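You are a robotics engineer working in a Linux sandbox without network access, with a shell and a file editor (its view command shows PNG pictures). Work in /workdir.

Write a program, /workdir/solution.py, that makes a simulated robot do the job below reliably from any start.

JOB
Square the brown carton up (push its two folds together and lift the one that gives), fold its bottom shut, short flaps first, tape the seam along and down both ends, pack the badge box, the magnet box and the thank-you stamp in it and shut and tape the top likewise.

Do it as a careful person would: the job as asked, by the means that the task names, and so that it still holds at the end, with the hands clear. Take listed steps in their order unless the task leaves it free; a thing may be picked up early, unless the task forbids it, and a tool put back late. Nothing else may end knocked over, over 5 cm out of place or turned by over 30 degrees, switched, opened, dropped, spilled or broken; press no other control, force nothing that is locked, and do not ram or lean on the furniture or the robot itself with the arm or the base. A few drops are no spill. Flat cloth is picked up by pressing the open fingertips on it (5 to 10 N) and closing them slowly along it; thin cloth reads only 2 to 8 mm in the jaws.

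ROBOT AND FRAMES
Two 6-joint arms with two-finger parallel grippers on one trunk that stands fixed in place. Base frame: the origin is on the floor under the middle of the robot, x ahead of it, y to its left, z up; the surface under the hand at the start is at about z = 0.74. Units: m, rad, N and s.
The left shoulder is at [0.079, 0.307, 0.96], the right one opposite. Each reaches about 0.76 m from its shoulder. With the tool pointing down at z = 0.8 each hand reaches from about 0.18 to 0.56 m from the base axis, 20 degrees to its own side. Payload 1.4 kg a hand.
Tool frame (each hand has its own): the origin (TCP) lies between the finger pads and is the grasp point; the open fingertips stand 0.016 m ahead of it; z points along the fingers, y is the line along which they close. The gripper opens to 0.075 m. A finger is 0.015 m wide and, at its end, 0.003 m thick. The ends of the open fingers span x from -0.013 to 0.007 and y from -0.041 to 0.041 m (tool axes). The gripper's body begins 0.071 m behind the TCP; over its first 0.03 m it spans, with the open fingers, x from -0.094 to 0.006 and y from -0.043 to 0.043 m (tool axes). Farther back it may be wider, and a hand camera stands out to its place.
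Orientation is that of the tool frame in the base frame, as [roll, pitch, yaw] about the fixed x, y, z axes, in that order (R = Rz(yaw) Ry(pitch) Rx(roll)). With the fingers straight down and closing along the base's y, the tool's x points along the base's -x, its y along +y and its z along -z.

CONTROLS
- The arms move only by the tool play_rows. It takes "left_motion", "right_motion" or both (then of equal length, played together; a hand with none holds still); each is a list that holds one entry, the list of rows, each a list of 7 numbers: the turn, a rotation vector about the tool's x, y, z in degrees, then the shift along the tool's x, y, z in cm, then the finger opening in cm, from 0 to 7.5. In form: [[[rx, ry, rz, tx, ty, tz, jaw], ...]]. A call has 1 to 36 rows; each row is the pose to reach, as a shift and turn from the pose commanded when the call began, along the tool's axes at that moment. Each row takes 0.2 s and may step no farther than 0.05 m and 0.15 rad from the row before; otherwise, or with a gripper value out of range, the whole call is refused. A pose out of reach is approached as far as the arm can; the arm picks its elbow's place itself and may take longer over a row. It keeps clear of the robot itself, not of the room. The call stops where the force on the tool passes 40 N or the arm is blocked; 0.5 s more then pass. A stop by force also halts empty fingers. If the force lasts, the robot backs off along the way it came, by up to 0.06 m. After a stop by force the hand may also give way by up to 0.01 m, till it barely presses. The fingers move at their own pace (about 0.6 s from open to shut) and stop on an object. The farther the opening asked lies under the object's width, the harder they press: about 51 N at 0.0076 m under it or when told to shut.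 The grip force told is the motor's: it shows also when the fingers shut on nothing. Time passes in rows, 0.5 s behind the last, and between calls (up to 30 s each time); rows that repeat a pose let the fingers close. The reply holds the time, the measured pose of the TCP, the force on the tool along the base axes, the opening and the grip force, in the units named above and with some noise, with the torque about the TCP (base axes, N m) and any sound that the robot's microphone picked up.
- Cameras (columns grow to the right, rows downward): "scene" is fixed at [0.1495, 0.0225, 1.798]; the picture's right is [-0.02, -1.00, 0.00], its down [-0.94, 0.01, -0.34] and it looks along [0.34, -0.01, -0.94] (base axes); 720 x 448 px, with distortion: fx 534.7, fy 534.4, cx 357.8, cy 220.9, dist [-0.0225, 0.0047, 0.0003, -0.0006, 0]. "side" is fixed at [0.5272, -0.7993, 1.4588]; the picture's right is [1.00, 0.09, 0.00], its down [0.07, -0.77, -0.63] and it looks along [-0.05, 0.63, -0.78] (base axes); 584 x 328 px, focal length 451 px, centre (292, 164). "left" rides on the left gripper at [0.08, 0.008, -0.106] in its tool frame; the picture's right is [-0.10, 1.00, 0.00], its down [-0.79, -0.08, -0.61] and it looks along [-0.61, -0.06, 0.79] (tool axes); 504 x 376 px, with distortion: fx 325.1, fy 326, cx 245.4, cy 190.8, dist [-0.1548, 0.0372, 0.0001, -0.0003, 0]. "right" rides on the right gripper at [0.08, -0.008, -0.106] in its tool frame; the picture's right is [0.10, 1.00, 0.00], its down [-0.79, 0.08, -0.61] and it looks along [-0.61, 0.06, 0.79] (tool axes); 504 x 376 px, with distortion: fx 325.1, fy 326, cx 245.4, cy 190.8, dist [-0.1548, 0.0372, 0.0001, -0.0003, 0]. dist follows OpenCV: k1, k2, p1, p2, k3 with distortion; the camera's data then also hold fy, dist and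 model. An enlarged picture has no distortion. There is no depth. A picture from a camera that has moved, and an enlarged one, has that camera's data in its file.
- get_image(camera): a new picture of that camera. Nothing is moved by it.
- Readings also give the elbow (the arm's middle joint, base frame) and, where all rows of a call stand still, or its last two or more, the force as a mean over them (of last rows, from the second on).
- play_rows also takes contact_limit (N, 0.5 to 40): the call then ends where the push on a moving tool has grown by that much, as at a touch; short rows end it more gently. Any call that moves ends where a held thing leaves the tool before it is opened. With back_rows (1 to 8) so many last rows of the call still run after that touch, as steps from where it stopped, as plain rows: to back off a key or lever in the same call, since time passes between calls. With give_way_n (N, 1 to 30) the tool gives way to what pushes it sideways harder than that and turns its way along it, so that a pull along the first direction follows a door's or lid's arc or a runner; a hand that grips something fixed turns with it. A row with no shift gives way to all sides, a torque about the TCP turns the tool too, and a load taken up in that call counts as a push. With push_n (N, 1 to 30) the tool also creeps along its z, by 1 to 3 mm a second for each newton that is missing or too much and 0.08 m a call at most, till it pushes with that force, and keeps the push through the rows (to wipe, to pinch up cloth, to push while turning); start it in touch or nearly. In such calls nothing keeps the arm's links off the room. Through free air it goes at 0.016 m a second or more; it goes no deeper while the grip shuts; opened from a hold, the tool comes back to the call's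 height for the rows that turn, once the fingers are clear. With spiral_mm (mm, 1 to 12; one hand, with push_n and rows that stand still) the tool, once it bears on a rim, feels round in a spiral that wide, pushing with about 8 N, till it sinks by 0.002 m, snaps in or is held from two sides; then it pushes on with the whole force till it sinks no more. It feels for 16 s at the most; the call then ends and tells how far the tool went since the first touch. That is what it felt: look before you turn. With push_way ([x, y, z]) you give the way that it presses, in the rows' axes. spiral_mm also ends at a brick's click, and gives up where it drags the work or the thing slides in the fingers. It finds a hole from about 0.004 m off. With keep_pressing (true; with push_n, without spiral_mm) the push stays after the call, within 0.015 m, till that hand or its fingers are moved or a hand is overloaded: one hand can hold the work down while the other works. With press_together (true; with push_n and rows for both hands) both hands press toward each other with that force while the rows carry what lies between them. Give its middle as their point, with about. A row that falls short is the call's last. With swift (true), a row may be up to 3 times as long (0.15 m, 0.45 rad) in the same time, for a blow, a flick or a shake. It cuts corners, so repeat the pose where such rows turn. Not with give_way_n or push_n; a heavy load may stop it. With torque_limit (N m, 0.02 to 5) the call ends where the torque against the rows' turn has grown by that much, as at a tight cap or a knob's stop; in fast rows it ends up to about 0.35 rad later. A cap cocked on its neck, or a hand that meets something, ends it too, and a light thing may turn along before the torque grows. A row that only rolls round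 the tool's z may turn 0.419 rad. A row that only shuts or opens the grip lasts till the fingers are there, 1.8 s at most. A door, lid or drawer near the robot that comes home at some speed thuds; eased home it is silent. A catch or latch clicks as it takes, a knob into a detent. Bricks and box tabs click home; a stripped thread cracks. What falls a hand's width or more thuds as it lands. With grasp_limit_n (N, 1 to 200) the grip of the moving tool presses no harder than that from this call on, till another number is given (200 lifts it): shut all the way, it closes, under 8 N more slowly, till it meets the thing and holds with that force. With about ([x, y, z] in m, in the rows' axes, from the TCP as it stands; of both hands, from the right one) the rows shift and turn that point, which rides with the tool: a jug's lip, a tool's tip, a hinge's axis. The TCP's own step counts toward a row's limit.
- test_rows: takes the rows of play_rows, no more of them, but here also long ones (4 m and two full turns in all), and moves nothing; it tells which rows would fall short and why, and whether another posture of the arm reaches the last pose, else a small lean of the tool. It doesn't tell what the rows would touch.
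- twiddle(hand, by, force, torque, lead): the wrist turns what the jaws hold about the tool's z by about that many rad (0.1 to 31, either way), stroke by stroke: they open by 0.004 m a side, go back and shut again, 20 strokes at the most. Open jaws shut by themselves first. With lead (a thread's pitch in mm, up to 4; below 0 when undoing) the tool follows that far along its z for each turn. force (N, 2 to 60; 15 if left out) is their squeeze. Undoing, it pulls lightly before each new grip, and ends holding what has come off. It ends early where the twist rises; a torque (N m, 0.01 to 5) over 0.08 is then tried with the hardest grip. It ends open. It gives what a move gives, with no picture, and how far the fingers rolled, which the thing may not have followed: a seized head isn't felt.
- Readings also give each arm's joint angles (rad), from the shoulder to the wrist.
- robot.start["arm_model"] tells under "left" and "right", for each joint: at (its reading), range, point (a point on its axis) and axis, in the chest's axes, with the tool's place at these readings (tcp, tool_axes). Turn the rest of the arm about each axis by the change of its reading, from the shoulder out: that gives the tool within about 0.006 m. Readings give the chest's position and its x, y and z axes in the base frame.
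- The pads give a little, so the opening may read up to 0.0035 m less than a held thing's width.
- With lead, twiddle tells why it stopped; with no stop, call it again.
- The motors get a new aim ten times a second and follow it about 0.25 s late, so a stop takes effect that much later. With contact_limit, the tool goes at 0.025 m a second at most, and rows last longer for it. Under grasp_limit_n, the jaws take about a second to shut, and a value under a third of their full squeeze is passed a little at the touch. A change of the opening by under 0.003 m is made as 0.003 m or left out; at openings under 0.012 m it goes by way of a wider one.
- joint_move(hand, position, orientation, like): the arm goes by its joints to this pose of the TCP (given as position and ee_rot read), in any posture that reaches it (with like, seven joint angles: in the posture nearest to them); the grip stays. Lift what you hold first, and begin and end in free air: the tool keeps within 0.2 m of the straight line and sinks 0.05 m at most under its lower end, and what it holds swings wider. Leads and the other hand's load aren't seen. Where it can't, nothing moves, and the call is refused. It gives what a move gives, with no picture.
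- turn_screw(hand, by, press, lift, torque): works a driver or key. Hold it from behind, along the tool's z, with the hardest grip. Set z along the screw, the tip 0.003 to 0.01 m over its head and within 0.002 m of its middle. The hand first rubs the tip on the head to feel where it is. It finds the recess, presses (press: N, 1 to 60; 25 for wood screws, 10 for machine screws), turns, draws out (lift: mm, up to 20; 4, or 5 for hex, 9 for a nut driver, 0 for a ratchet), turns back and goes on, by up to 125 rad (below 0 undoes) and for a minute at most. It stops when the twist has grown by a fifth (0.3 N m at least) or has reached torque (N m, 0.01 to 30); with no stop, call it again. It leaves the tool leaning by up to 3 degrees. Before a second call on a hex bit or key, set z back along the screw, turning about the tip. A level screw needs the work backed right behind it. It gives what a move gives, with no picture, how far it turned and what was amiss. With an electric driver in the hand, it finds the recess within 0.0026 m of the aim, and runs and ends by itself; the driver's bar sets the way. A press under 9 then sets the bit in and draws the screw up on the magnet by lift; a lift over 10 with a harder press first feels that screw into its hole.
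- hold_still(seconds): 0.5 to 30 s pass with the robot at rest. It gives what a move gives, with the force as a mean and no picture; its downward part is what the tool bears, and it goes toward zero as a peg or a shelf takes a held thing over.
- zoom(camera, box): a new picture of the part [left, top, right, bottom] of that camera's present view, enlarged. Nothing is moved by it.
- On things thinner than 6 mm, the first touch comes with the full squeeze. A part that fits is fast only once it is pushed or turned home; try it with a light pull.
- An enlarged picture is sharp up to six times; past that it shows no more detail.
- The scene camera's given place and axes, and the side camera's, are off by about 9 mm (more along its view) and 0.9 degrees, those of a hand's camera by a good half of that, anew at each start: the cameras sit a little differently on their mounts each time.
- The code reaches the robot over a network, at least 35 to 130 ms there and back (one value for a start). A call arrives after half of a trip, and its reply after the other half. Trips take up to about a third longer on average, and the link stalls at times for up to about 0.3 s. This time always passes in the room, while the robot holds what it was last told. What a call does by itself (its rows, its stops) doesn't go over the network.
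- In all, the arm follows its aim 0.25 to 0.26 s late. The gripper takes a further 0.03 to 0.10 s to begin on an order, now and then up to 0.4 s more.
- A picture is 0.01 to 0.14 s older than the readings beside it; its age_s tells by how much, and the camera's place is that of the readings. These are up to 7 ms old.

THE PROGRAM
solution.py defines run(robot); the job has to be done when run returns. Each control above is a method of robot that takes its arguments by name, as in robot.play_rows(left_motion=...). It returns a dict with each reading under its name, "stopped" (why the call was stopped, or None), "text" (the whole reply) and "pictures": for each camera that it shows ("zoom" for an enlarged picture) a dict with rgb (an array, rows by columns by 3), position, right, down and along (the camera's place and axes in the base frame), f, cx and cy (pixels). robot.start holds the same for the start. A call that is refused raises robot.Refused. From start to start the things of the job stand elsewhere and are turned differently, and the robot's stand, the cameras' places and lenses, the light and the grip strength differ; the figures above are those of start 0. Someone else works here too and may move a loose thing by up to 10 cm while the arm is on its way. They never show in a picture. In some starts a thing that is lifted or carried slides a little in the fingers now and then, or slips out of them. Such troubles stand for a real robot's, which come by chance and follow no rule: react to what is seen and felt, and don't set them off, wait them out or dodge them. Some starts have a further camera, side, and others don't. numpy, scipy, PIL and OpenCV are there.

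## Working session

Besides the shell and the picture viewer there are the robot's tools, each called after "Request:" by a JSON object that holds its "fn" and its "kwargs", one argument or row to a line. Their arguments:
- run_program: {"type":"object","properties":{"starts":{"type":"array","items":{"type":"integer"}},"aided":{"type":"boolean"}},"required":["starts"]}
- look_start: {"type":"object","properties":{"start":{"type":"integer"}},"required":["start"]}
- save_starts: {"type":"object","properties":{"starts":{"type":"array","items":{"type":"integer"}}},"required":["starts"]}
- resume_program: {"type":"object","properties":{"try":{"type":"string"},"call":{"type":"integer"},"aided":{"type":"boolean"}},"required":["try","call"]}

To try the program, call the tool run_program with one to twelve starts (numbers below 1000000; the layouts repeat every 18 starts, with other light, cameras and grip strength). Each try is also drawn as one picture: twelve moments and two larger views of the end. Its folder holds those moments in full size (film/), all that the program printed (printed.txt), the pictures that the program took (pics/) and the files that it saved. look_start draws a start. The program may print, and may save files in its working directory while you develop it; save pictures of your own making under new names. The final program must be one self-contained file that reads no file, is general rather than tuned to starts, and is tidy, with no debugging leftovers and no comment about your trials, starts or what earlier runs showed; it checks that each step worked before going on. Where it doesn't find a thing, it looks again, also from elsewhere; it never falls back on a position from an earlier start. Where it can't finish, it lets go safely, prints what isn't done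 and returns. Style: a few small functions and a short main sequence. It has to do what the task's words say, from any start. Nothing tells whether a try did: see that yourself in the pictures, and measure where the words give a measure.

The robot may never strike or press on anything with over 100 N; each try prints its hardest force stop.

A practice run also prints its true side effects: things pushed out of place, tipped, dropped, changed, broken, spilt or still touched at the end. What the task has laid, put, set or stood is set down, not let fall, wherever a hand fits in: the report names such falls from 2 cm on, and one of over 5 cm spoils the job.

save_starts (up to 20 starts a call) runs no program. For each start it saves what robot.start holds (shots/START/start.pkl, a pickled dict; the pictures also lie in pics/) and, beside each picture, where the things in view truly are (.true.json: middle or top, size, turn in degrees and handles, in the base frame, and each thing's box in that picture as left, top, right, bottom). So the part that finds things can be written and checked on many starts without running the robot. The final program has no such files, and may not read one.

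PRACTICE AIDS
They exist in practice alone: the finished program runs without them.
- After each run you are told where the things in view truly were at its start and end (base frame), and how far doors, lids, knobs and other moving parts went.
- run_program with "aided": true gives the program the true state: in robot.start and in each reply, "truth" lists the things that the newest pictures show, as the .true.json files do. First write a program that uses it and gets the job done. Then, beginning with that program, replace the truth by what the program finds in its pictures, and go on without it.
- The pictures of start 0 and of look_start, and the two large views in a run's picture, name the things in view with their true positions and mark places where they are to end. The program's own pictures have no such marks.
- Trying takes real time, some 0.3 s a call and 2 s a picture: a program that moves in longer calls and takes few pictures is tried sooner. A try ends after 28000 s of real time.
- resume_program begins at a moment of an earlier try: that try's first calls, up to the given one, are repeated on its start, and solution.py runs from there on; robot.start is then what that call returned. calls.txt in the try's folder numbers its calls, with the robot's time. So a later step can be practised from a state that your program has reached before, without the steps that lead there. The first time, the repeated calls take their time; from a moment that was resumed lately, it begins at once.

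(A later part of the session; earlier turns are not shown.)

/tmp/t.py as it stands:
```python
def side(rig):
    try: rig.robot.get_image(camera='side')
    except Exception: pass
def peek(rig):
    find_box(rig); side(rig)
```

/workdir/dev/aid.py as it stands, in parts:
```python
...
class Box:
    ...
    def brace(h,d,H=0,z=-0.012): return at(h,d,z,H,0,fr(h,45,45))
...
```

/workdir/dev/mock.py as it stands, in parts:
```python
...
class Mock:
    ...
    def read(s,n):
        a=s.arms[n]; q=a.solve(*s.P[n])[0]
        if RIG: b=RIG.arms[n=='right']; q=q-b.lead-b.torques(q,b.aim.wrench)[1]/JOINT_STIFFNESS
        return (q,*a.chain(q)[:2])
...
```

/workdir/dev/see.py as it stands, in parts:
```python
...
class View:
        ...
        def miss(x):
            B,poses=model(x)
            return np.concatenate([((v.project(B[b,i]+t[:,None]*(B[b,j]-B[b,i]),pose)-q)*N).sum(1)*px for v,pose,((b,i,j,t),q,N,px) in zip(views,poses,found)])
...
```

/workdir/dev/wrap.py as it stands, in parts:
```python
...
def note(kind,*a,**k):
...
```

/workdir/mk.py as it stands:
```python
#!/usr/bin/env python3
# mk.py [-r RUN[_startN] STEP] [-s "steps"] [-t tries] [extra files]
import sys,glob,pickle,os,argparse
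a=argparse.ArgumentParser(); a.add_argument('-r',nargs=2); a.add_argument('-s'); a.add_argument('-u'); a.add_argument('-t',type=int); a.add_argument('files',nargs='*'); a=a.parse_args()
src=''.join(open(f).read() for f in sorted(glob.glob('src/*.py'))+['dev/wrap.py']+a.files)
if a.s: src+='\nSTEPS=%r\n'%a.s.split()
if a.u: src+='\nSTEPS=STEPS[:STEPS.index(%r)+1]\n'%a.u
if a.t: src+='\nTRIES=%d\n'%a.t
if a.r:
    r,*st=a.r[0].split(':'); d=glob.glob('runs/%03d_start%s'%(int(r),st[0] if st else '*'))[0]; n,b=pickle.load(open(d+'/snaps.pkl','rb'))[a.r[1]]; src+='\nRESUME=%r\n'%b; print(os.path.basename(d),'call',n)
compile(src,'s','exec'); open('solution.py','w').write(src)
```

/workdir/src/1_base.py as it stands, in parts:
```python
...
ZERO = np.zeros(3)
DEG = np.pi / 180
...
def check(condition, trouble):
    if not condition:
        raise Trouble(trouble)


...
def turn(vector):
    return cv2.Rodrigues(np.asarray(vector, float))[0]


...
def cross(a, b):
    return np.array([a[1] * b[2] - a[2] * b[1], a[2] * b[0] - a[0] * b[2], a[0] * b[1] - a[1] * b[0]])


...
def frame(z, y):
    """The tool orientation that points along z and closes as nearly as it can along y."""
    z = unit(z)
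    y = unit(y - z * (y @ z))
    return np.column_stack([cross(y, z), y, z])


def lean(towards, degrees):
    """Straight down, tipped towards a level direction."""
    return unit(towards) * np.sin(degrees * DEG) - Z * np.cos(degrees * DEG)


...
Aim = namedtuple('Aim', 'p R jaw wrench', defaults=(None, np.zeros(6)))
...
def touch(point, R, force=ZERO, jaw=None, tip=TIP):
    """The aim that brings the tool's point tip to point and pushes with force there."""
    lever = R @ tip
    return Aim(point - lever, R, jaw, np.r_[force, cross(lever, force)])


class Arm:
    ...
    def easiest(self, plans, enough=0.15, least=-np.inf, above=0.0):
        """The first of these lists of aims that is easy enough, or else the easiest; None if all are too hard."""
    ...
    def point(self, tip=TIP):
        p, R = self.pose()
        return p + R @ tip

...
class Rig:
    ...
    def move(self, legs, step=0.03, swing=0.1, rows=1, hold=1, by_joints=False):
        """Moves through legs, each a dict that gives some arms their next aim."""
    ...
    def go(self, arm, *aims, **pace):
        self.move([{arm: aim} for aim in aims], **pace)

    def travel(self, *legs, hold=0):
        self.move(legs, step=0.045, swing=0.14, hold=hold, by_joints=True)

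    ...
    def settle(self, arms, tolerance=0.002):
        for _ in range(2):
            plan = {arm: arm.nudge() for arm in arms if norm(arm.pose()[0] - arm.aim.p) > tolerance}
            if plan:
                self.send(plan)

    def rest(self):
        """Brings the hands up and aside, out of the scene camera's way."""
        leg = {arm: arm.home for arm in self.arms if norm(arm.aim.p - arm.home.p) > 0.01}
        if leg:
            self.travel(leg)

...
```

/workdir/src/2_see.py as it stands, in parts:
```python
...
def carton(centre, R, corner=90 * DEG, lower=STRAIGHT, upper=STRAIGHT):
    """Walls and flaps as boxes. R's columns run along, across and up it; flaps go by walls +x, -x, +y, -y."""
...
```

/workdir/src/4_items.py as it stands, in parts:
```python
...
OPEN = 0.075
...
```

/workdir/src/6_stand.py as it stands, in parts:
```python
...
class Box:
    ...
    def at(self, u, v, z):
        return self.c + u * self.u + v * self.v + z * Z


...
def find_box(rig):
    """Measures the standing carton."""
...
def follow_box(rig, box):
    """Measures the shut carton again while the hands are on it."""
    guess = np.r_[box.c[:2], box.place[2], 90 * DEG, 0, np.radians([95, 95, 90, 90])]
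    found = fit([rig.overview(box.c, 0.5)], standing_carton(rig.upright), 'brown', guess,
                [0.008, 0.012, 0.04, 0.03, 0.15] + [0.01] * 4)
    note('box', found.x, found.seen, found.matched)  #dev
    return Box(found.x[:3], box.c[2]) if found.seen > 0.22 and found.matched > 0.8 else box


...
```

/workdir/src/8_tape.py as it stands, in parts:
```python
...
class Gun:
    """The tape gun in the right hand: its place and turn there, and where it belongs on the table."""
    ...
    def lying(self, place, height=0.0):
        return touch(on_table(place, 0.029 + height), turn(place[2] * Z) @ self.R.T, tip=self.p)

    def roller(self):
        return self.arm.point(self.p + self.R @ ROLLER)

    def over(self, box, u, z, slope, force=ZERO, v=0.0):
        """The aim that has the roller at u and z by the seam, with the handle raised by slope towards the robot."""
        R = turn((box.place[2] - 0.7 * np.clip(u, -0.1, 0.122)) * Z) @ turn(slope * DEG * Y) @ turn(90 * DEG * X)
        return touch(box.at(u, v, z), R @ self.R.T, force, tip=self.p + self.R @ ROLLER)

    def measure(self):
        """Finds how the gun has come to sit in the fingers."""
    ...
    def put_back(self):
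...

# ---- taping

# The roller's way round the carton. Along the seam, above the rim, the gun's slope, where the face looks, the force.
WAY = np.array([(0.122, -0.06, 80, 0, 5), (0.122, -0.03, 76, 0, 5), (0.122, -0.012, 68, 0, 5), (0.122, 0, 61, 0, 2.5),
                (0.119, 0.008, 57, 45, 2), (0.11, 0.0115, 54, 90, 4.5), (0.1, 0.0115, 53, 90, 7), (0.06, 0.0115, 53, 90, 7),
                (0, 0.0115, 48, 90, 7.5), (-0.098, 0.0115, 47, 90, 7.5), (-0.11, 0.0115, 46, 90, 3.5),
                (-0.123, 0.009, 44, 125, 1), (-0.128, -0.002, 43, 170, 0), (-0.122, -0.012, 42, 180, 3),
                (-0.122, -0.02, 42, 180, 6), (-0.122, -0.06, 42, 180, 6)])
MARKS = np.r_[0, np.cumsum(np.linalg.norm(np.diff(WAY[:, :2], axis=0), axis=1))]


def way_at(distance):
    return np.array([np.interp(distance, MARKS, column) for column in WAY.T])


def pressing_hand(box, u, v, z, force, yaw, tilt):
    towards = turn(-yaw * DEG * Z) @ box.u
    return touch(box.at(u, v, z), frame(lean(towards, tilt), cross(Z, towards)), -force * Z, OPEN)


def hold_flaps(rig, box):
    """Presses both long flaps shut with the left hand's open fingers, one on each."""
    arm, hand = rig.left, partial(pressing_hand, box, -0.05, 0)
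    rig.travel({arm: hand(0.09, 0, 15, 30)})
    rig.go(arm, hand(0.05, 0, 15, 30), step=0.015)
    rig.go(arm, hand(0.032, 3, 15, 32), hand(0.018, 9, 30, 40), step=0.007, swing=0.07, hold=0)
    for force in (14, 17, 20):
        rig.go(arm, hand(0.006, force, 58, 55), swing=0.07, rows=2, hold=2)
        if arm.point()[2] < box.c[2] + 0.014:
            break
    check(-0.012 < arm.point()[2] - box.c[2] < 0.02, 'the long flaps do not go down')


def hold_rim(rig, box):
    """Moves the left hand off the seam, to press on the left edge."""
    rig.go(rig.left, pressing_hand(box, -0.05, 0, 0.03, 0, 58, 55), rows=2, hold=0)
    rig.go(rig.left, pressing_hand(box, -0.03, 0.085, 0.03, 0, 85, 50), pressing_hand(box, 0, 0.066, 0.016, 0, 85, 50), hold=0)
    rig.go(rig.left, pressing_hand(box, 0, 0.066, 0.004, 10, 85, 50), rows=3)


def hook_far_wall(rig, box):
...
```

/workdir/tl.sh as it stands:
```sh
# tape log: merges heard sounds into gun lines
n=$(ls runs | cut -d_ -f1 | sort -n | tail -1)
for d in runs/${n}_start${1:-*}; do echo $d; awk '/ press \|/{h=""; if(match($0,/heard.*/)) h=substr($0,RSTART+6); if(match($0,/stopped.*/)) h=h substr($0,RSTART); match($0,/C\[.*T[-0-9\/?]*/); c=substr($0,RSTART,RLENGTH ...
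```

```bash
cd /workdir && grep "^#25[4-7]\|^#26[089]\|^#28[678]" runs/067_start5/log.txt | cut -c1-200; ./m.py -s -5 -c 3 -w 600
```

```text
#254 420s press |l[307 -78 926] e[-3 1 3]1d F[0 -1 15] g75 |r[480 -13 1047] e[1 1 -4]0d F[5 0 -4] g22 C[358 -61 866] el-90 az16 W87 B97/96/90/90 T0/0/3/0
#255 421s press |l[310 -76 926] e[0 3 3]1d F[0 0 13] g75 |r[473 -15 1048] e[4 1 -3]1d F[8 1 -2] g22 C[358 -61 866] el-90 az16 W87 B97/96/90/90 T0/0/3/0
#256 422s press |l[317 -70 926] e[7 9 3]2d F[0 -1 13] g75 |r[466 -16 1045] e[-3 0 -6]2d F[7 2 -5] g22 C[341 -66 866] el-90 az16 W87 B97/96/89/90 T0/0/2/0
#257 424s press |l[318 -70 926] e[7 9 3]2d F[-1 0 14] g75 |r[456 -18 1064] e[0 1 0]1d F[8 2 -4] g22 C[341 -66 866] el-90 az16 W87 B97/96/89/90 T0/0/2/0 heard:rip
#260 429s press |l[317 -71 927] e[7 8 4]2d F[-1 -1 14] g75 |r[404 -28 1105] e[0 1 7]1d F[6 0 -2] g22 C[341 -66 866] el-90 az16 W87 B97/96/89/90 T0/0/2/0 heard:rip
#268 441s press |l[317 -71 926] e[7 8 4]2d F[-1 -1 13] g75 |r[353 -44 1096] e[4 1 -2]2d F[6 1 1] g22 C[335 -67 866] el-90 az17 W88 B97/96/89/90 T0/0/1/0
#269 442s press |l[317 -71 926] e[7 8 4]2d F[0 0 14] g75 |r[343 -45 1098] e[0 1 -1]1d F[8 1 4] g22 C[324 -68 866] el-90 az18 W88 B97/96/89/90 T0/0/1/0
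#286 464s press |l[328 -6 925] e[0 -3 0]1d F[-5 -1 13] g75 |r[277 -59 1114] e[-18 3 10]9d F[7 1 6] g22 C[313 -65 866] el-90 az18 W89 B97/96/91/91 T0/0/5/-2 heard:rip
#287 467s press |l[329 -6 925] e[1 -3 0]1d F[0 0 12] g75 |r[232 -74 1104] e[-17 3 6]6d F[1 1 4] g22 C[313 -67 866] el-90 az18 W89 B97/96/91/91 T0/0/4/-1
#288 469s press |l[329 -6 925] e[1 -3 0]1d F[0 0 12] g75 |r[202 -90 1099] e[-8 2 3]3d F[1 2 4] g22 C[314 -68 866] el-90 az18 W89 B97/96/91/91 T0/0/3/0 heard:snap, rip
runs/067_start5 5 (1800, 792)
```

View /workdir/v/m.png

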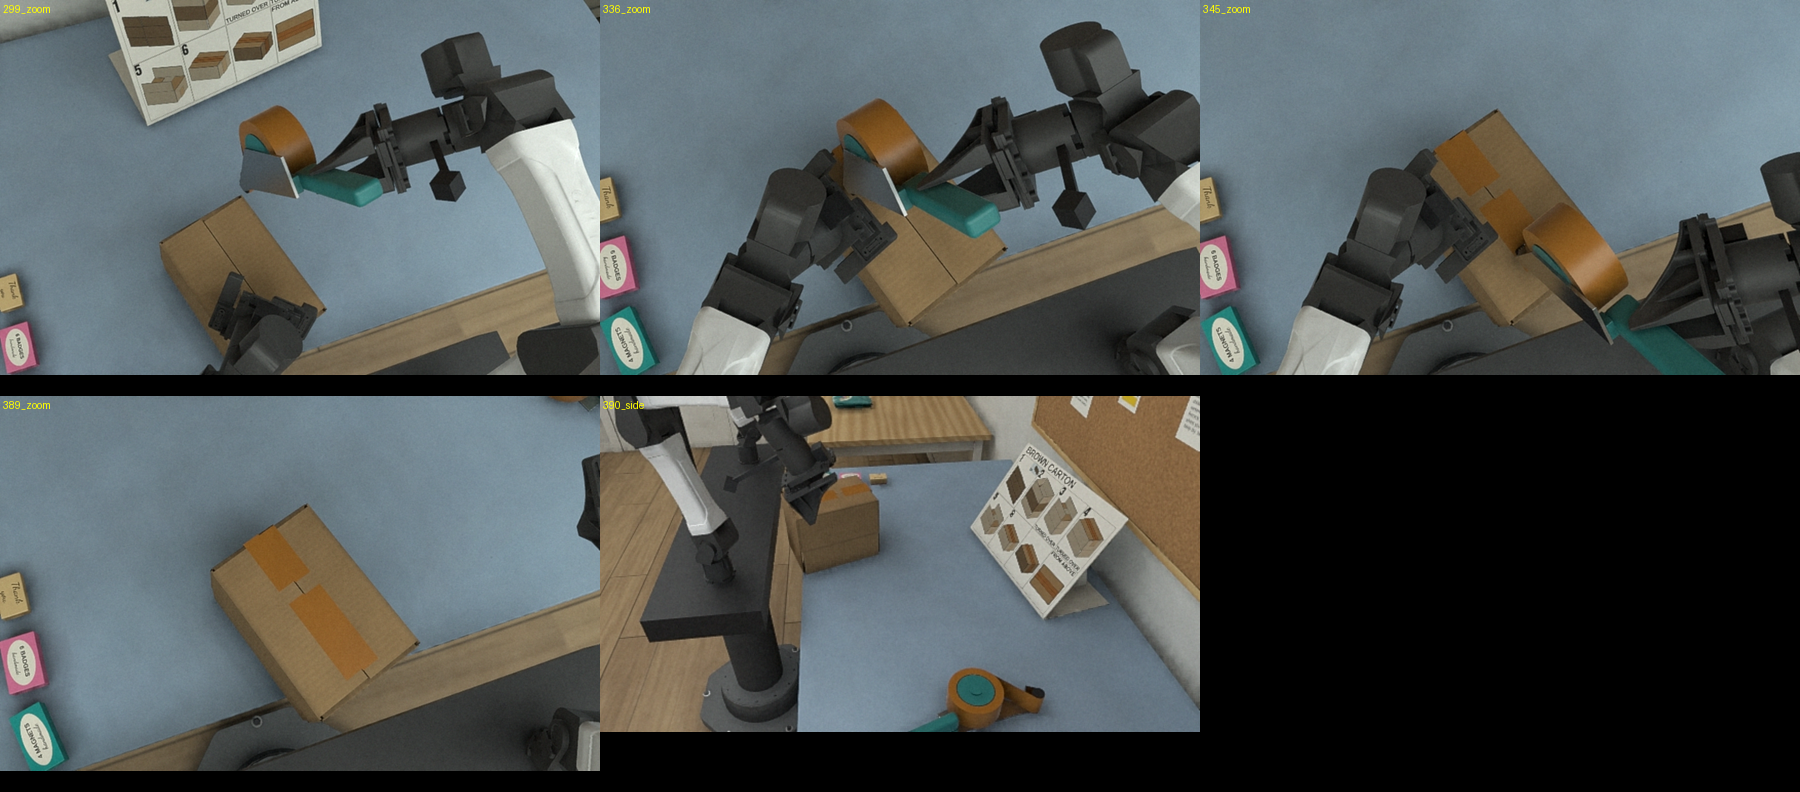

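```bash
cd /workdir && python3 - <<'E'
def sub(f,a,b):
    s=open(f).read(); assert a in s,(f,a); open(f,'w').write(s.replace(a,b,1))
sub('src/6_stand.py',"[0.008, 0.012, 0.04, 0.03, 0.15] + [0.01] * 4)","[0.015, 0.012, 0.04, 0.03, 0.1] + [0.01] * 4, (0.035, 0.025, 0.015, 0.008, 0.004, 0.003))")
s=open('src/8_tape.py').read()
s=s[:s.index('# ---- taping')]+'''# ---- taping

END, TOP, DEPTH = 0.125, 0.012, -0.058
FAR, UP, NEAR = 0, 90, 180


def pressing_hand(box, u, v, z, force, yaw, tilt):
    towards = turn(-yaw * DEG * Z) @ box.u
    return touch(box.at(u, v, z), frame(lean(towards, tilt), cross(Z, towards)), -force * Z, OPEN)


def hold_flaps(rig, box):
    """Presses both long flaps shut with the left hand's open fingers, one on each."""
    arm, hand = rig.left, partial(pressing_hand, box, -0.05, 0)
    rig.travel({arm: hand(0.09, 0, 15, 30)})
    rig.go(arm, hand(0.05, 0, 15, 30), step=0.015)
    rig.go(arm, hand(0.032, 3, 15, 32), hand(0.018, 9, 30, 40), hand(0.006, 14, 58, 55), step=0.007, swing=0.07, hold=0)
    rig.go(arm, hand(0.006, 21, 58, 55), rows=2, hold=2)
    check(-0.012 < arm.point()[2] - box.c[2] < 0.02, 'the long flaps do not go down')


def hook_far_wall(rig, box):
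    """Puts the left hand's open fingers behind the far wall's upper edge."""
    def plan(yaw, tilt):
        R, flank = frame(lean(turn(-yaw * DEG * Z) @ box.u, tilt), box.v), np.array([0.005, 0, -0.008])
        return [touch(box.at(u, 0, z), R, ZERO, OPEN, flank) for u, z in ((0.135, 0.06), (0.13, 0.002), (0.117, 0.002))]

    above, *down = rig.left.easiest(plan(yaw, tilt) for tilt in range(25, 50, 5) for yaw in (20, 35, 50))
    rig.travel({rig.left: above})
    rig.go(rig.left, *down, step=0.015)


class Taping:
    """Guides the gun's roller round the carton."""

    def __init__(self, rig, gun, box):
        self.rig, self.gun, self.box = rig, gun, box
        self.drag, self.miss, self.brace = np.zeros(2), ZERO, ZERO

    def roll(self, u, z, slope, face, force):
        """Rolls on to u and z, pressing on a face; the left hand braces the carton against that."""
        rig, box = self.rig, self.box
        normal = np.cos(face * DEG) * box.u + np.sin(face * DEG) * Z
        ways = np.array([cross(normal, box.v), box.v])
        for _ in range(3):
            leg = {rig.right: self.gun.over(box, u, z, slope, self.drag @ ways - force * normal)}
            if self.brace.any():
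                leg[rig.left] = self.hand._replace(wrench=self.hand.wrench + np.r_[force * self.brace, ZERO])
            rig.move([leg], step=0.006, swing=0.05, rows=2)
            check(rig.right.gap > 0.015, 'the tape gun has slipped')
            self.miss = box.at(u, 0, z) - self.gun.roller()
            self.drag = np.clip(self.drag + 50 * ways @ self.miss, -2.5, 2.5)
            note('gun', self.gun, box, round(1000 * u), round(1000 * z), force, np.round(self.drag, 1))  #dev
            if ways[0] @ self.miss < 0.007 and abs(ways[1] @ self.miss) < 0.007:
                break

    def feel(self, way):
        """Takes the face that the roller bears on to be where it is felt."""
        self.box.c = self.box.c - (self.miss @ way) * way

    def far_wall(self):
        rig, gun, box = self.rig, self.gun, self.box
        self.hand, self.brace = rig.left.aim, 0.45 * box.u
        rig.go(gun.arm, gun.over(box, 0.15, 0.05, 68), gun.over(box, 0.147, DEPTH, 80), step=0.02, swing=0.07)
        rig.settle([gun.arm])
        for u, force in ((END + 0.008, 0), (END, 2), (END, 4.5)):
            self.roll(u, DEPTH, 80, FAR, force)
        self.drag[0] += 0.7
        for z, slope in ((-0.045, 79), (-0.033, 76), (-0.021, 72), (-0.01, 67)):
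            self.roll(END, z, slope, FAR, 4.5)
        self.feel(box.u)
        self.roll(END, -0.002, 63, FAR, 1.5)
        self.brace = ZERO
        self.roll(END, 0.018, 58, FAR, 0)
        self.drag[0] = 0.5
        self.roll(0.106, 0.017, 54, UP, 0)
        self.roll(0.103, TOP, 54, UP, 3.5)

    def seam(self, start, end):
        for u in np.linspace(start, end, 1 + int((start - end) / 0.013)):
            self.roll(u, TOP, np.interp(u, [0, 0.06], [47, 53]), UP, 7)
        self.feel(Z)

    def near_wall(self):
        rig, box = self.rig, self.box
        hook_far_wall(rig, box)
        self.roll(-0.107, TOP, 46, UP, 2)
        for _ in range(4):
            self.roll(-0.133, TOP, 44, UP, 0)
            self.drag[0] = 0
            self.roll(-0.134, -0.013, 42, NEAR, 0)
            if self.miss[2] > -0.012:
                break
            box.c, self.drag[0] = box.c - 0.012 * box.u, 0
        self.hand, self.brace = rig.left.aim, -0.9 * (box.u + 0.5 * Z)
        for z, force in ((-0.013, 2.5), (-0.013, 6), (-0.025, 6), (-0.037, 6), (-0.048, 6), (DEPTH, 6)):
            self.roll(-END, z, 42, NEAR, force)
        self.feel(box.u)

    def cut(self):
        """Tips the gun until the blade cuts, and takes it away."""
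        rig, gun, box = self.rig, self.gun, self.box
        rig.heard.clear()
        for slope in (50, 58, 64, 70, 76):
            self.roll(-END, DEPTH, slope, NEAR, 5)
            if 'snap' in ' '.join(rig.heard):
                break
        rig.move([{rig.left: Aim(rig.left.aim.p + 0.012 * box.u, rig.left.aim.R),
                   gun.arm: gun.over(box, -0.14, DEPTH, slope)}], step=0.006, rows=3, hold=0)
        rig.move([{rig.left: Aim(rig.left.aim.p + 0.06 * Z, rig.left.aim.R),
                   gun.arm: gun.over(box, -0.145, 0.04, 60)}], step=0.02, hold=0)


def lay_tape(rig, gun):
    rig.go(gun.arm, gun.lying(gun.place, 0.03), gun.lying(gun.place, 0.15), step=0.02, hold=0)
    box = find_box(rig)
    hold_flaps(rig, box)
    box = follow_box(rig, box)
    rig.travel({gun.arm: gun.over(box, 0.09, 0.08, 55, v=-0.1)}, hold=2)
    gun.measure()
    taping = Taping(rig, gun, box)
    taping.far_wall()
    taping.seam(0.1, 0.06)
    rig.flaps[2:] = 90, 90
    rig.go(rig.left, pressing_hand(box, -0.05, 0, 0.028, 0, 58, 55), rows=3, hold=0)
    rig.go(rig.left, pressing_hand(box, -0.04, 0.1, 0.035, 0, 70, 55), pressing_hand(box, 0.05, 0.22, 0.09, 0, 50, 40), hold=0)
    taping.box = follow_box(rig, taping.box)
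    taping.seam(0.047, -0.1)
    taping.box = follow_box(rig, taping.box)
    taping.near_wall()
    taping.cut()
    rig.rest()


def tape(rig):
    gun = Gun(rig)
    try:
        lay_tape(rig, gun)
    finally:
        gun.put_back()
'''
open('src/8_tape.py','w').write(s)
E
sed -i 's/\/ press \\|\//\/ roll \\|\//' tl.sh; ./mk.py -r 66 tape -s "tape peek" -t 1 /tmp/t.py
```

```text
066_start5 call 234
```

Request:
{"fn": "resume_program", "kwargs": {
  "try": "066_start5",
  "call": 234,
  "aided": true
}}

```text
start 5: the program ran to its end; ended at 424 s after 23 calls; force stops 0; side effects: none; picture: runs/068_start5/film.png
truly, at the start (base frame, m): badge box middle [0.568, 0.063, 0.755], turned -179.0 degrees; brown carton inside top [0.39, -0.209, 0.818], turned -117.0 degrees; magnet box middle [0.428, 0.013, 0.757], turned 23.0 degrees; thank-you stamp middle [0.595, -0.097, 0.752], turned -149.0 degrees; brown carton back wall middle [0.362, -0.363, 0.751], turned to 178.0 degrees (shut 90.0, open 0.0); brown carton back bottom flap middle [0.283, -0.323, 0.751], turned to 0.0 degrees (shut 90.0, open 0.0); brown carton right wall middle [0.346, -0.395, 0.744], turned to 2.0 degrees (shut 90.0, open 0.0); brown carton right bottom flap middle [0.27, -0.356, 0.744], turned to -0.0 degrees (shut 90.0, open 0.0); brown carton back top flap middle [0.441, -0.403, 0.751], turned to 0.0 degrees (shut 90.0, open 0.0); brown carton right top flap middle [0.421, -0.433, 0.744], turned to -0.0 degrees (shut 90.0, open 0.0); brown carton front bottom flap middle [0.35, -0.189, 0.742], turned to 0.0 degrees (shut 90.0, open 0.0); brown carton left wall middle [0.446, -0.198, 0.748], turned to 2.0 degrees (shut 90.0, open 0.0); brown carton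 left bottom flap middle [0.37, -0.16, 0.748], turned to 0.0 degrees (shut 90.0, open 0.0); brown carton front top flap middle [0.509, -0.27, 0.742], turned to 0.0 degrees (shut 90.0, open 0.0); brown carton left top flap middle [0.521, -0.237, 0.748], turned to 0.0 degrees (shut 90.0, open 0.0); teal tape gun middle [0.556, -0.662, 0.769], turned 19.0 degrees
truly, at the end (base frame, m): brown carton middle [0.466, 0.303, 0.866], turned -179.0 degrees; badge box middle [0.388, 0.328, 0.755], turned -178.0 degrees; brown carton inside top [0.468, 0.226, 0.911], turned -179.0 degrees; magnet box middle [0.283, 0.323, 0.757], turned 12.0 degrees; thank-you stamp middle [0.488, 0.325, 0.752], turned -179.0 degrees; brown carton right bottom flap middle [0.392, 0.223, 0.91], turned to 95.6 degrees (shut 90.0, open 0.0); brown carton front bottom flap middle [0.467, 0.272, 0.94], turned to 53.1 degrees (shut 90.0, open 0.0); brown carton right wall middle [0.354, 0.224, 0.866], turned to 88.1 degrees (shut 90.0, open 0.0); brown carton back bottom flap middle [0.464, 0.18, 0.94], turned to 53.4 degrees (shut 90.0, open 0.0); brown carton right top flap middle [0.354, 0.224, 0.782], turned to 0.0 degrees (shut 90.0, open 0.0); brown carton left bottom flap middle [0.54, 0.229, 0.909], turned to 96.5 degrees (shut 90.0, open 0.0); brown carton front top flap middle [0.466, 0.302, 0.778], turned to 1.4 degrees (shut 90.0, open 0.0); brown carton back wall middle [0.465, 0.149, 0.866], turned to 91.9 degrees (shut 90.0, open 0.0); brown carton left wall middle [0.578, 0.228, 0.866], turned to 88.1 degrees (shut 90.0, open 0.0); brown carton back top flap middle [0.465, 0.149, 0.778], turned to -0.1 degrees (shut 90.0, open 0.0); brown carton left top flap middle [0.578, 0.228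, 0.782], turned to -0.0 degrees (shut 90.0, open 0.0)
truly, parts that move: brown carton back wall turns from 90 (shut) to 0 (open) degrees: 178 at the start, 91.9 to 178 on the way, 91.9 at the end; brown carton back bottom flap turns from 90 (shut) to 0 (open) degrees: 0 at the start, 0 to 90.5 on the way, 53.4 at the end; brown carton right wall turns from 90 (shut) to 0 (open) degrees: 2 at the start, 2 to 88.1 on the way, 88.1 at the end; brown carton right bottom flap turns from 90 (shut) to 0 (open) degrees: -0 at the start, -0 to 95.7 on the way, 95.6 at the end; brown carton back top flap turns from 90 (shut) to 0 (open) degrees: 0 at the start, -0.3 to 1.2 on the way, -0.1 at the end; brown carton right top flap turns from 90 (shut) to 0 (open) degrees: -0 at the start, -0 to -0 on the way, 0 at the end; brown carton front bottom flap turns from 90 (shut) to 0 (open) degrees: 0 at the start, 0 to 90.5 on the way, 53.1 at the end; brown carton left wall turns from 90 (shut) to 0 (open) degrees: 2 at the start, 2 to 88.1 on the way, 88.1 at the end
tape: left hand out of reach, approached as far as the arm can
```

```bash
cd /workdir && ./tl.sh | tail -n +9
```

```text
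#244 400s hold_flaps |l[305 -81 1004] e[-5 -2 -2]1d F[-1 4 -3] g75 C[358 -63 866] el-90 az16 W87 B97/96/46/46 T0/0/1/1
#245 402s hold_flaps |l[306 -79 964] e[-4 0 -3]1d F[2 -3 0] g75 C[358 -63 866] el-90 az16 W87 B97/96/46/46 T0/0/1/1
#246 406s hold_flaps |l[307 -76 926] e[-2 2 3]1d F[0 -1 14] g75 C[358 -61 866] el-90 az16 W87 B97/96/90/90 T0/0/3/0
#247 406s hold_flaps |l[306 -78 921] e[-4 2 -1]1d F[0 0 20] g75 C[358 -61 866] el-90 az16 W87 B97/96/90/90 T0/0/3/0 left hand out of reach, approached as far as the arm can:row 2 (row 2: the arm would
  TROUBLE tape left hand out of reach, approached as far as the arm can
#254 419s back_off |l[303 -71 909] e[1 1 0]0d F[0 0 19] g75 |r[492 -672 835] e[-22 22 -1]1d F[1 -3 -1] g75 C[358 -61 866] el-90 az16 W87 B97/96/90/90 T0/0/3/0
#255 421s back_off |l[297 -62 918] e[-4 9 -21]6d F[-1 0 17] g75 |r[475 -654 912] e[-39 40 -25]1d F[3 -3 0] g75 C[358 -61 866] el-90 az16 W87 B97/96/87/90 T0/0/3/0
#256 422s back_off |l[291 385 1039] e[-8 448 104]52d F[-1 -1 -2] g75 |r[474 -653 914] e[-40 41 -23]1d F[2 -2 0] g75 C[462 227 866] el-90 az1 W88 B96/96/53/53 T0/0/1/0
#257 424s back_off |r[283 -377 1046] e[-228 320 110]21d F[1 -2 2] g75 C[462 227 866] el-90 az1 W88 B96/96/53/53 T0/0/1/0
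== FAILED tape
```

```bash
cd /workdir && ls && wc -l src/* && cat src/1_base.py
```

```text
b.sh
dev
l.sh
m.py
mk.py
pics
r.py
runs
shots
solution.py
src
start0
tl.sh
v
  343 src/1_base.py
  214 src/2_see.py
  129 src/3_look.py
  103 src/4_items.py
  101 src/5_square.py
  111 src/6_stand.py
   68 src/7_fold.py
  212 src/8_tape.py
   27 src/9_main.py
 1308 total
"""Squares up a flat carton, folds and tapes its bottom, turns it over, packs it, and folds and tapes its top."""
from collections import namedtuple
from functools import partial

import cv2
import numpy as np
from scipy.spatial.transform import Rotation

X, Y, Z = np.eye(3)
ZERO = np.zeros(3)
DEG = np.pi / 180
TABLE = 0.74


class Trouble(Exception):
    """A step did not go as planned."""


def check(condition, trouble):
    if not condition:
        raise Trouble(trouble)


# ---- geometry

def turn(vector):
    return cv2.Rodrigues(np.asarray(vector, float))[0]


def turn_of(R):
    return cv2.Rodrigues(R)[0].ravel()


def norm(vector):
    return float(np.linalg.norm(vector))


def unit(vector):
    return np.asarray(vector, float) / norm(vector)


def cross(a, b):
    return np.array([a[1] * b[2] - a[2] * b[1], a[2] * b[0] - a[0] * b[2], a[0] * b[1] - a[1] * b[0]])


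def heading(yaw):
    return np.array([np.cos(yaw), np.sin(yaw), 0])


def wrap(angle, period=2 * np.pi):
    return (angle + period / 2) % period - period / 2


def frame(z, y):
    """The tool orientation that points along z and closes as nearly as it can along y."""
    z = unit(z)
    y = unit(y - z * (y @ z))
    return np.column_stack([cross(y, z), y, z])


def lean(towards, degrees):
    """Straight down, tipped towards a level direction."""
    return unit(towards) * np.sin(degrees * DEG) - Z * np.cos(degrees * DEG)


def between(a, b, share):
    return a[0] + (b[0] - a[0]) * share, a[1] @ turn(turn_of(a[1].T @ b[1]) * share)


# ---- the arms

Aim = namedtuple('Aim', 'p R jaw wrench', defaults=(None, np.zeros(6)))
TIP = np.array([0, 0, 0.016])
HAND_OUTLINE = np.array([[0.1, 0, -0.106], [-0.094, 0.043, -0.071], [-0.094, -0.043, -0.071], [0.006, 0.043, -0.071],
                         [0.006, -0.043, -0.071], [-0.044, 0.04, -0.166], [-0.044, -0.04, -0.166]])
JOINT_LOW = np.array([-2.583, -1.536, 0.035, -1.536, 0.035, -2.059])
JOINT_HIGH = np.array([3.019, 2.059, 3.054, 1.536, 3.107, 2.059])
JOINT_STIFFNESS = np.array([80, 80, 80, 10, 10, 10])
JOINT_FRICTION = np.radians([0.3, 1.3, 1.0, 1.2, 0.95, 0.85])
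JOINT_FLEX = np.radians([0.03, 0.05, 0.1, 0.35, 0.6, 1.3])
# How far an arm may differ from its readings: joint zeros, joint flex, shoulder place and turn, camera place and turn.
ARM_DOUBT = np.r_[np.radians([0.7, 1, 1, 3, 1.2, 2]), 0.5 * JOINT_FLEX, [0.008] * 3, [0.007] * 3, [0.004] * 3,
                  [0.006] * 3]
WRIST = np.array([0.044, 0, 0.1663])
FLANGE = turn(-90 * DEG * X)
UPPER_ARM, FOREARM, ELBOW_BEND = 0.264, np.hypot(0.06, 0.245), np.arctan2(0.06, 0.245)


def touch(point, R, force=ZERO, jaw=None, tip=TIP):
    """The aim that brings the tool's point tip to point and pushes with force there."""
    lever = R @ tip
    return Aim(point - lever, R, jaw, np.r_[force, cross(lever, force)])


class Arm:
    """One arm: its kinematics, how it truly deviates from them, and what it was last told."""

    def __init__(self, name, side):
        self.name, self.side = name, side
        self.mirror = np.diag([1.0, -side, 1.0])
        self.shoulder = np.array([0.06, 0.3 * side, 0.96])
        self.home = Aim(np.array([0.28, 0.38 * side, 1.06]), frame(lean(X, 25), Y))
        self.error = np.zeros(len(ARM_DOUBT))
        self.weight, self.weight_at = 0.0, ZERO
        self.lead = np.zeros(6)
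        self.read = self.sent = self.aim = self.gap = None

    def chain(self, q):
        """The ideal tool pose at these joint angles, with the joints' places and axes."""
        R = turn(q[0] * Z)
        places, axes = [ZERO, 0.02 * R[:, 0]], [Z] + [R[:, 1]] * 3
        for angle, link in zip(q[1:4], ([0, 0, UPPER_ARM], [-0.06, 0, 0.245], [0, 0, 0.074])):
            R = R @ turn(angle * Y)
            places.append(places[-1] + R @ link)
        axes.append(R[:, 0])
        R = R @ turn(q[4] * X)
        axes.append(R[:, 1])
        R = self.mirror @ R @ turn(q[5] * Y) @ FLANGE @ self.mirror
        places = np.array(places + places[-1:]) @ self.mirror + self.shoulder
        return places[-1] + R @ WRIST, R, places, -self.side * np.array(axes) @ self.mirror

    def solve(self, p, R):
        """The ideal joint angles for a tool pose, and how far the arm is from being stretched out."""
        w = self.mirror @ (p - R @ WRIST - self.shoulder)
        q1 = np.arctan2(w[1], w[0])
        M = turn(-q1 * Z) @ self.mirror @ R @ self.mirror
        q5, pitch = np.arccos(np.clip(M[1, 2], -1, 1)), (np.arctan2(M[0, 2], M[2, 2]) + 1) % (2 * np.pi) - 1
        M = (turn(pitch * Y) @ turn(q5 * X)).T @ M @ FLANGE.T
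        out, up = np.hypot(w[0], w[1]) - 0.02 - 0.074 * np.sin(pitch), w[2] - 0.074 * np.cos(pitch)
        bend = np.arccos(np.clip((out ** 2 + up ** 2 - UPPER_ARM ** 2 - FOREARM ** 2) / (2 * UPPER_ARM * FOREARM), -1, 1))
        q2 = np.arctan2(out, up) - np.arctan2(FOREARM * np.sin(bend), UPPER_ARM + FOREARM * np.cos(bend))
        q3 = bend + ELBOW_BEND
        q = np.array([q1, q2, q3, pitch - q2 - q3, q5, np.arctan2(M[0, 2], M[0, 0])])
        return q, UPPER_ARM + FOREARM - np.hypot(out, up)

    def torques(self, q, wrench):
        """Joint torques from the arm's own weight, and those that carry its load and push with wrench."""
        p, R, places, axes = self.chain(q)
        centres = np.array([ZERO, (places[1] + places[2]) / 2, (places[2] + places[3]) / 2, (places[3] + places[4]) / 2,
                            places[4] + 0.02 * R[:, 2], p + R @ [-0.03, 0, -0.09]])
        weights = 9.81 * np.array([[0], [1.2], [1.0], [0.45], [0.4], [0.7]])
        levers = np.cumsum((weights * centres)[::-1], 0)[::-1] - np.cumsum(weights[::-1], 0)[::-1] * places
        force = wrench[:3] + self.weight * Z
        moment = wrench[3:] + cross(R @ self.weight_at, self.weight * Z)
        return (axes * np.cross(levers, -Z)).sum(1), (axes * (np.cross(p - places, force) + moment)).sum(1)

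    def slack(self, q, wrench, error):
        """How far the links stand from the motors' angles."""
        own, work = self.torques(q, wrench)
        return error[:6] + (JOINT_FLEX + error[6:12]) * (own - work)

    def actual(self, q, wrench, error):
        """The true tool pose at these motor angles."""
        p, R = self.chain(q + self.slack(q, wrench, error))[:2]
        tilt = turn(error[15:18])
        return self.shoulder + error[12:15] + tilt @ (p - self.shoulder), tilt @ R

    def motors(self, aim):
        """The motor angles that truly reach an aim, and the room left to the arm's limits."""
        tilt = turn(-self.error[15:18])
        q, reach = self.solve(self.shoulder + tilt @ (aim.p - self.shoulder - self.error[12:15]), tilt @ aim.R)
        q = q - self.slack(q, aim.wrench, self.error)
        return q, min((q - JOINT_LOW).min(), (JOINT_HIGH - q).min(), 20 * reach)

    def ease(self, aims, above=0.0):
        """How comfortably these aims can be reached, clear of the table and the robot's platform."""
        points = np.concatenate([aim.p + HAND_OUTLINE @ aim.R.T for aim in aims])
        clear = np.minimum(points[:, 2] - TABLE - above, np.maximum(points[:, 0] - 0.175, points[:, 2] - 0.87)).min()
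        return min(8 * clear, *(self.motors(aim)[1] for aim in aims))

    def easiest(self, plans, enough=0.15, least=-np.inf, above=0.0):
        """The first of these lists of aims that is easy enough, or else the easiest; None if all are too hard."""
        best = None
        for plan in plans:
            ease = self.ease(plan, above)
            if ease > least:
                best, least = plan, ease
            if ease >= enough:
                break
        return best

    def pose(self):
        return self.actual(self.read, self.aim.wrench, self.error)

    def point(self, tip=TIP):
        p, R = self.pose()
        return p + R @ tip

    def command(self, q, wrench):
        """The pose to ask for, so that the soft, sticky joints come to q and push with wrench."""
        q = q + self.lead + self.torques(q, wrench)[1] / JOINT_STIFFNESS
        return self.chain(np.clip(q, JOINT_LOW + 0.005, JOINT_HIGH - 0.005))[:2]

    def rows_to(self, aim, step, swing):
        joints = np.abs(self.motors(aim)[0] - self.motors(self.aim)[0]).max()
        angle = norm(turn_of(self.aim.R.T @ aim.R))
        return int(np.ceil(max(norm(aim.p - self.aim.p) / step, angle / swing, joints / 0.2)))

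    def track(self, aim, count, by_joints):
        """The rows that lead to an aim, each a little ahead of the joints' friction."""
        start, aim = self.aim, aim._replace(jaw=self.aim.jaw if aim.jaw is None else aim.jaw)
        first = previous = self.motors(start)[0]
        last, rows = self.motors(aim)[0], []
        for share in np.arange(1, count + 1) / count:
            wrench = start.wrench + (aim.wrench - start.wrench) * share
            q, room = self.motors(Aim(*between(start, aim, share), None, wrench))
            if by_joints or room < -0.05 or np.abs(q - previous).max() > 0.6:
                q = first + (last - first) * share
            self.lead = np.clip(self.lead + 6 * (q - previous), np.minimum(self.lead, -JOINT_FRICTION),
                                np.maximum(self.lead, JOINT_FRICTION))
            rows.append((*self.command(q, wrench), aim.jaw))
            previous = q
        self.aim = aim
        return rows

    def nudge(self):
        """Rows that take out what the joints' friction has left of the way to the aim."""
        q = self.motors(self.aim)[0]
        miss = q - self.read
        pull = self.lead + miss
        lead = np.where((pull * miss > 0) & (np.abs(pull) > 0.7 * JOINT_FRICTION), pull,
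                        0.9 * JOINT_FRICTION * np.sign(miss))
        self.lead = np.where(np.abs(miss) > 0.12 * JOINT_FRICTION, lead, self.lead)
        return [(*self.command(q, self.aim.wrench), self.aim.jaw)] * 2

    def forget_aim(self):
        """Takes the place where the arm stands as its aim."""
        self.sent, self.lead = self.chain(self.read)[:2], np.zeros(6)
        self.aim = Aim(*self.actual(self.read, np.zeros(6), self.error), self.aim.jaw if self.aim else self.gap)


class Rig:
    """The robot's two arms and its cameras, and what is known of the things on the table."""

    def __init__(self, robot):
        self.robot = robot
        self.left, self.right = self.arms = Arm('left', 1), Arm('right', -1)
        self.scene_error = np.zeros(6)
        self.table_colour, self.heard, self.places = {}, [], {}
        self.upright, self.flaps = False, [0, 0, 0, 0]
        self.scene = View(robot.start['pictures']['scene'])
        self.take_in(robot.start)
        for arm in self.arms:
            arm.forget_aim()

    def take_in(self, reply):
        for arm in self.arms:
            R = Rotation.from_euler('xyz', reply[arm.name + '_ee_rot']).as_matrix()
            joints = np.array(reply[arm.name + '_joint angles'])[[0, 1, 3, 4, 5, 6]]
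            solved = arm.solve(np.array(reply[arm.name + '_position']), R)[0]
            arm.read = solved if np.abs(solved - joints).max() < 0.006 else joints
            arm.gap = reply[arm.name + '_finger_gap']
        self.heard.append(str(reply.get('heard', '')))

    def send(self, plan, **options):
        """Plays rows of (position, orientation, jaw) for each arm in plan."""
        rows, last = {arm: [] for arm in plan}, {arm: arm.sent for arm in plan}
        for goals in zip(*plan.values()):
            count = 1 + int(max(max(norm(goal[0] - last[arm][0]) / 0.048, norm(turn_of(last[arm][1].T @ goal[1])) / 0.145)
                                for arm, goal in zip(plan, goals)))
            for arm, goal in zip(plan, goals):
                rows[arm] += [(*between(last[arm], goal, (i + 1) / count), goal[2]) for i in range(count)]
                last[arm] = goal
        total = len(next(iter(rows.values())))
        for part in np.array_split(np.arange(total), -(-total // 36)):
            motions = {}
            for arm in plan:
                p0, R0 = arm.sent
                motions[arm.name + '_motion'] = [[
                    np.r_[turn_of(R0.T @ R) / DEG, 100 * R0.T @ (p - p0), np.clip(100 * jaw, 0, 7.5)].tolist()
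                    for p, R, jaw in rows[arm][part[0]:part[-1] + 1]]]
                arm.sent = rows[arm][part[-1]][:2]
            reply = self.robot.play_rows(**motions, **options)
            self.take_in(reply)
            stop = reply['stopped'] or next((key for key in reply if 'out of reach' in key), None)
            if stop:
                for arm in plan:
                    arm.forget_aim()
                raise Trouble(stop)

    def move(self, legs, step=0.03, swing=0.1, rows=1, hold=1, by_joints=False):
        """Moves through legs, each a dict that gives some arms their next aim."""
        plan = {arm: [] for leg in legs for arm in leg}
        for leg in legs:
            count = max(rows, *(arm.rows_to(aim, step, swing) for arm, aim in leg.items()))
            for arm in plan:
                plan[arm] += arm.track(leg.get(arm, arm.aim), count, by_joints)
        self.send({arm: rows + rows[-1:] * hold for arm, rows in plan.items()})

    def go(self, arm, *aims, **pace):
        self.move([{arm: aim} for aim in aims], **pace)

    def travel(self, *legs, hold=0):
        self.move(legs, step=0.045, swing=0.14, hold=hold, by_joints=True)

    def swing(self, arm, aim):
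        """Lets the robot find its own way through free air; this also renews what the arm was last told."""
        q = np.clip(arm.motors(aim)[0], JOINT_LOW + 0.005, JOINT_HIGH - 0.005)
        p, R = arm.chain(q)[:2]
        self.take_in(self.robot.joint_move(hand=arm.name, position=p.tolist(), like=np.insert(q, 2, 0).tolist(),
                                           orientation=Rotation.from_matrix(R).as_euler('xyz').tolist()))
        arm.sent, arm.aim, arm.lead = (p, R), aim._replace(jaw=arm.aim.jaw), np.zeros(6)

    def shift(self, shifts, **pace):
        """Moves arms by so much from their aims, pushing no more."""
        self.move([{arm: Aim(arm.aim.p + by, arm.aim.R) for arm, by in shifts.items()}], **{'hold': 0, **pace})

    def grip(self, arms, jaw, rows=3, **options):
        for arm in arms:
            arm.aim = arm.aim._replace(jaw=jaw)
        self.send({arm: [(*arm.sent, jaw)] * rows for arm in arms}, **options)

    def settle(self, arms, tolerance=0.002):
        for _ in range(2):
            plan = {arm: arm.nudge() for arm in arms if norm(arm.pose()[0] - arm.aim.p) > tolerance}
            if plan:
                self.send(plan)

    def rest(self):
        """Brings the hands up and aside, out of the scene camera's way."""
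        leg = {arm: arm.home for arm in self.arms if norm(arm.aim.p - arm.home.p) > 0.01}
        if leg:
            self.travel(leg)

    def look(self, arm):
        """A picture from a hand's camera."""
        view = View(self.robot.get_image(camera=arm.name)['pictures'][arm.name], self.table_colour.get(arm.name))
        self.table_colour[arm.name] = view.table
        view.ride_on(arm)
        return view

    def overview(self, point=None, size=0.5):
        """A picture from the scene camera, enlarged around point if one is given."""
        if point is None:
            picture = self.robot.get_image(camera='scene')['pictures']['scene']
        else:
            middle, half = self.scene.project(point), self.scene.K[0, 0] * size / 2 / norm(point - self.scene.p)
            box = np.clip([middle - half, middle + half], 0, self.scene.warm.shape[::-1]).ravel()
            picture = self.robot.zoom(camera='scene', box=[int(edge) for edge in box])['pictures']['zoom']
        view = View(picture, self.scene.table)
        view.p, view.R = view.placed(self.scene_error)
        return view
```

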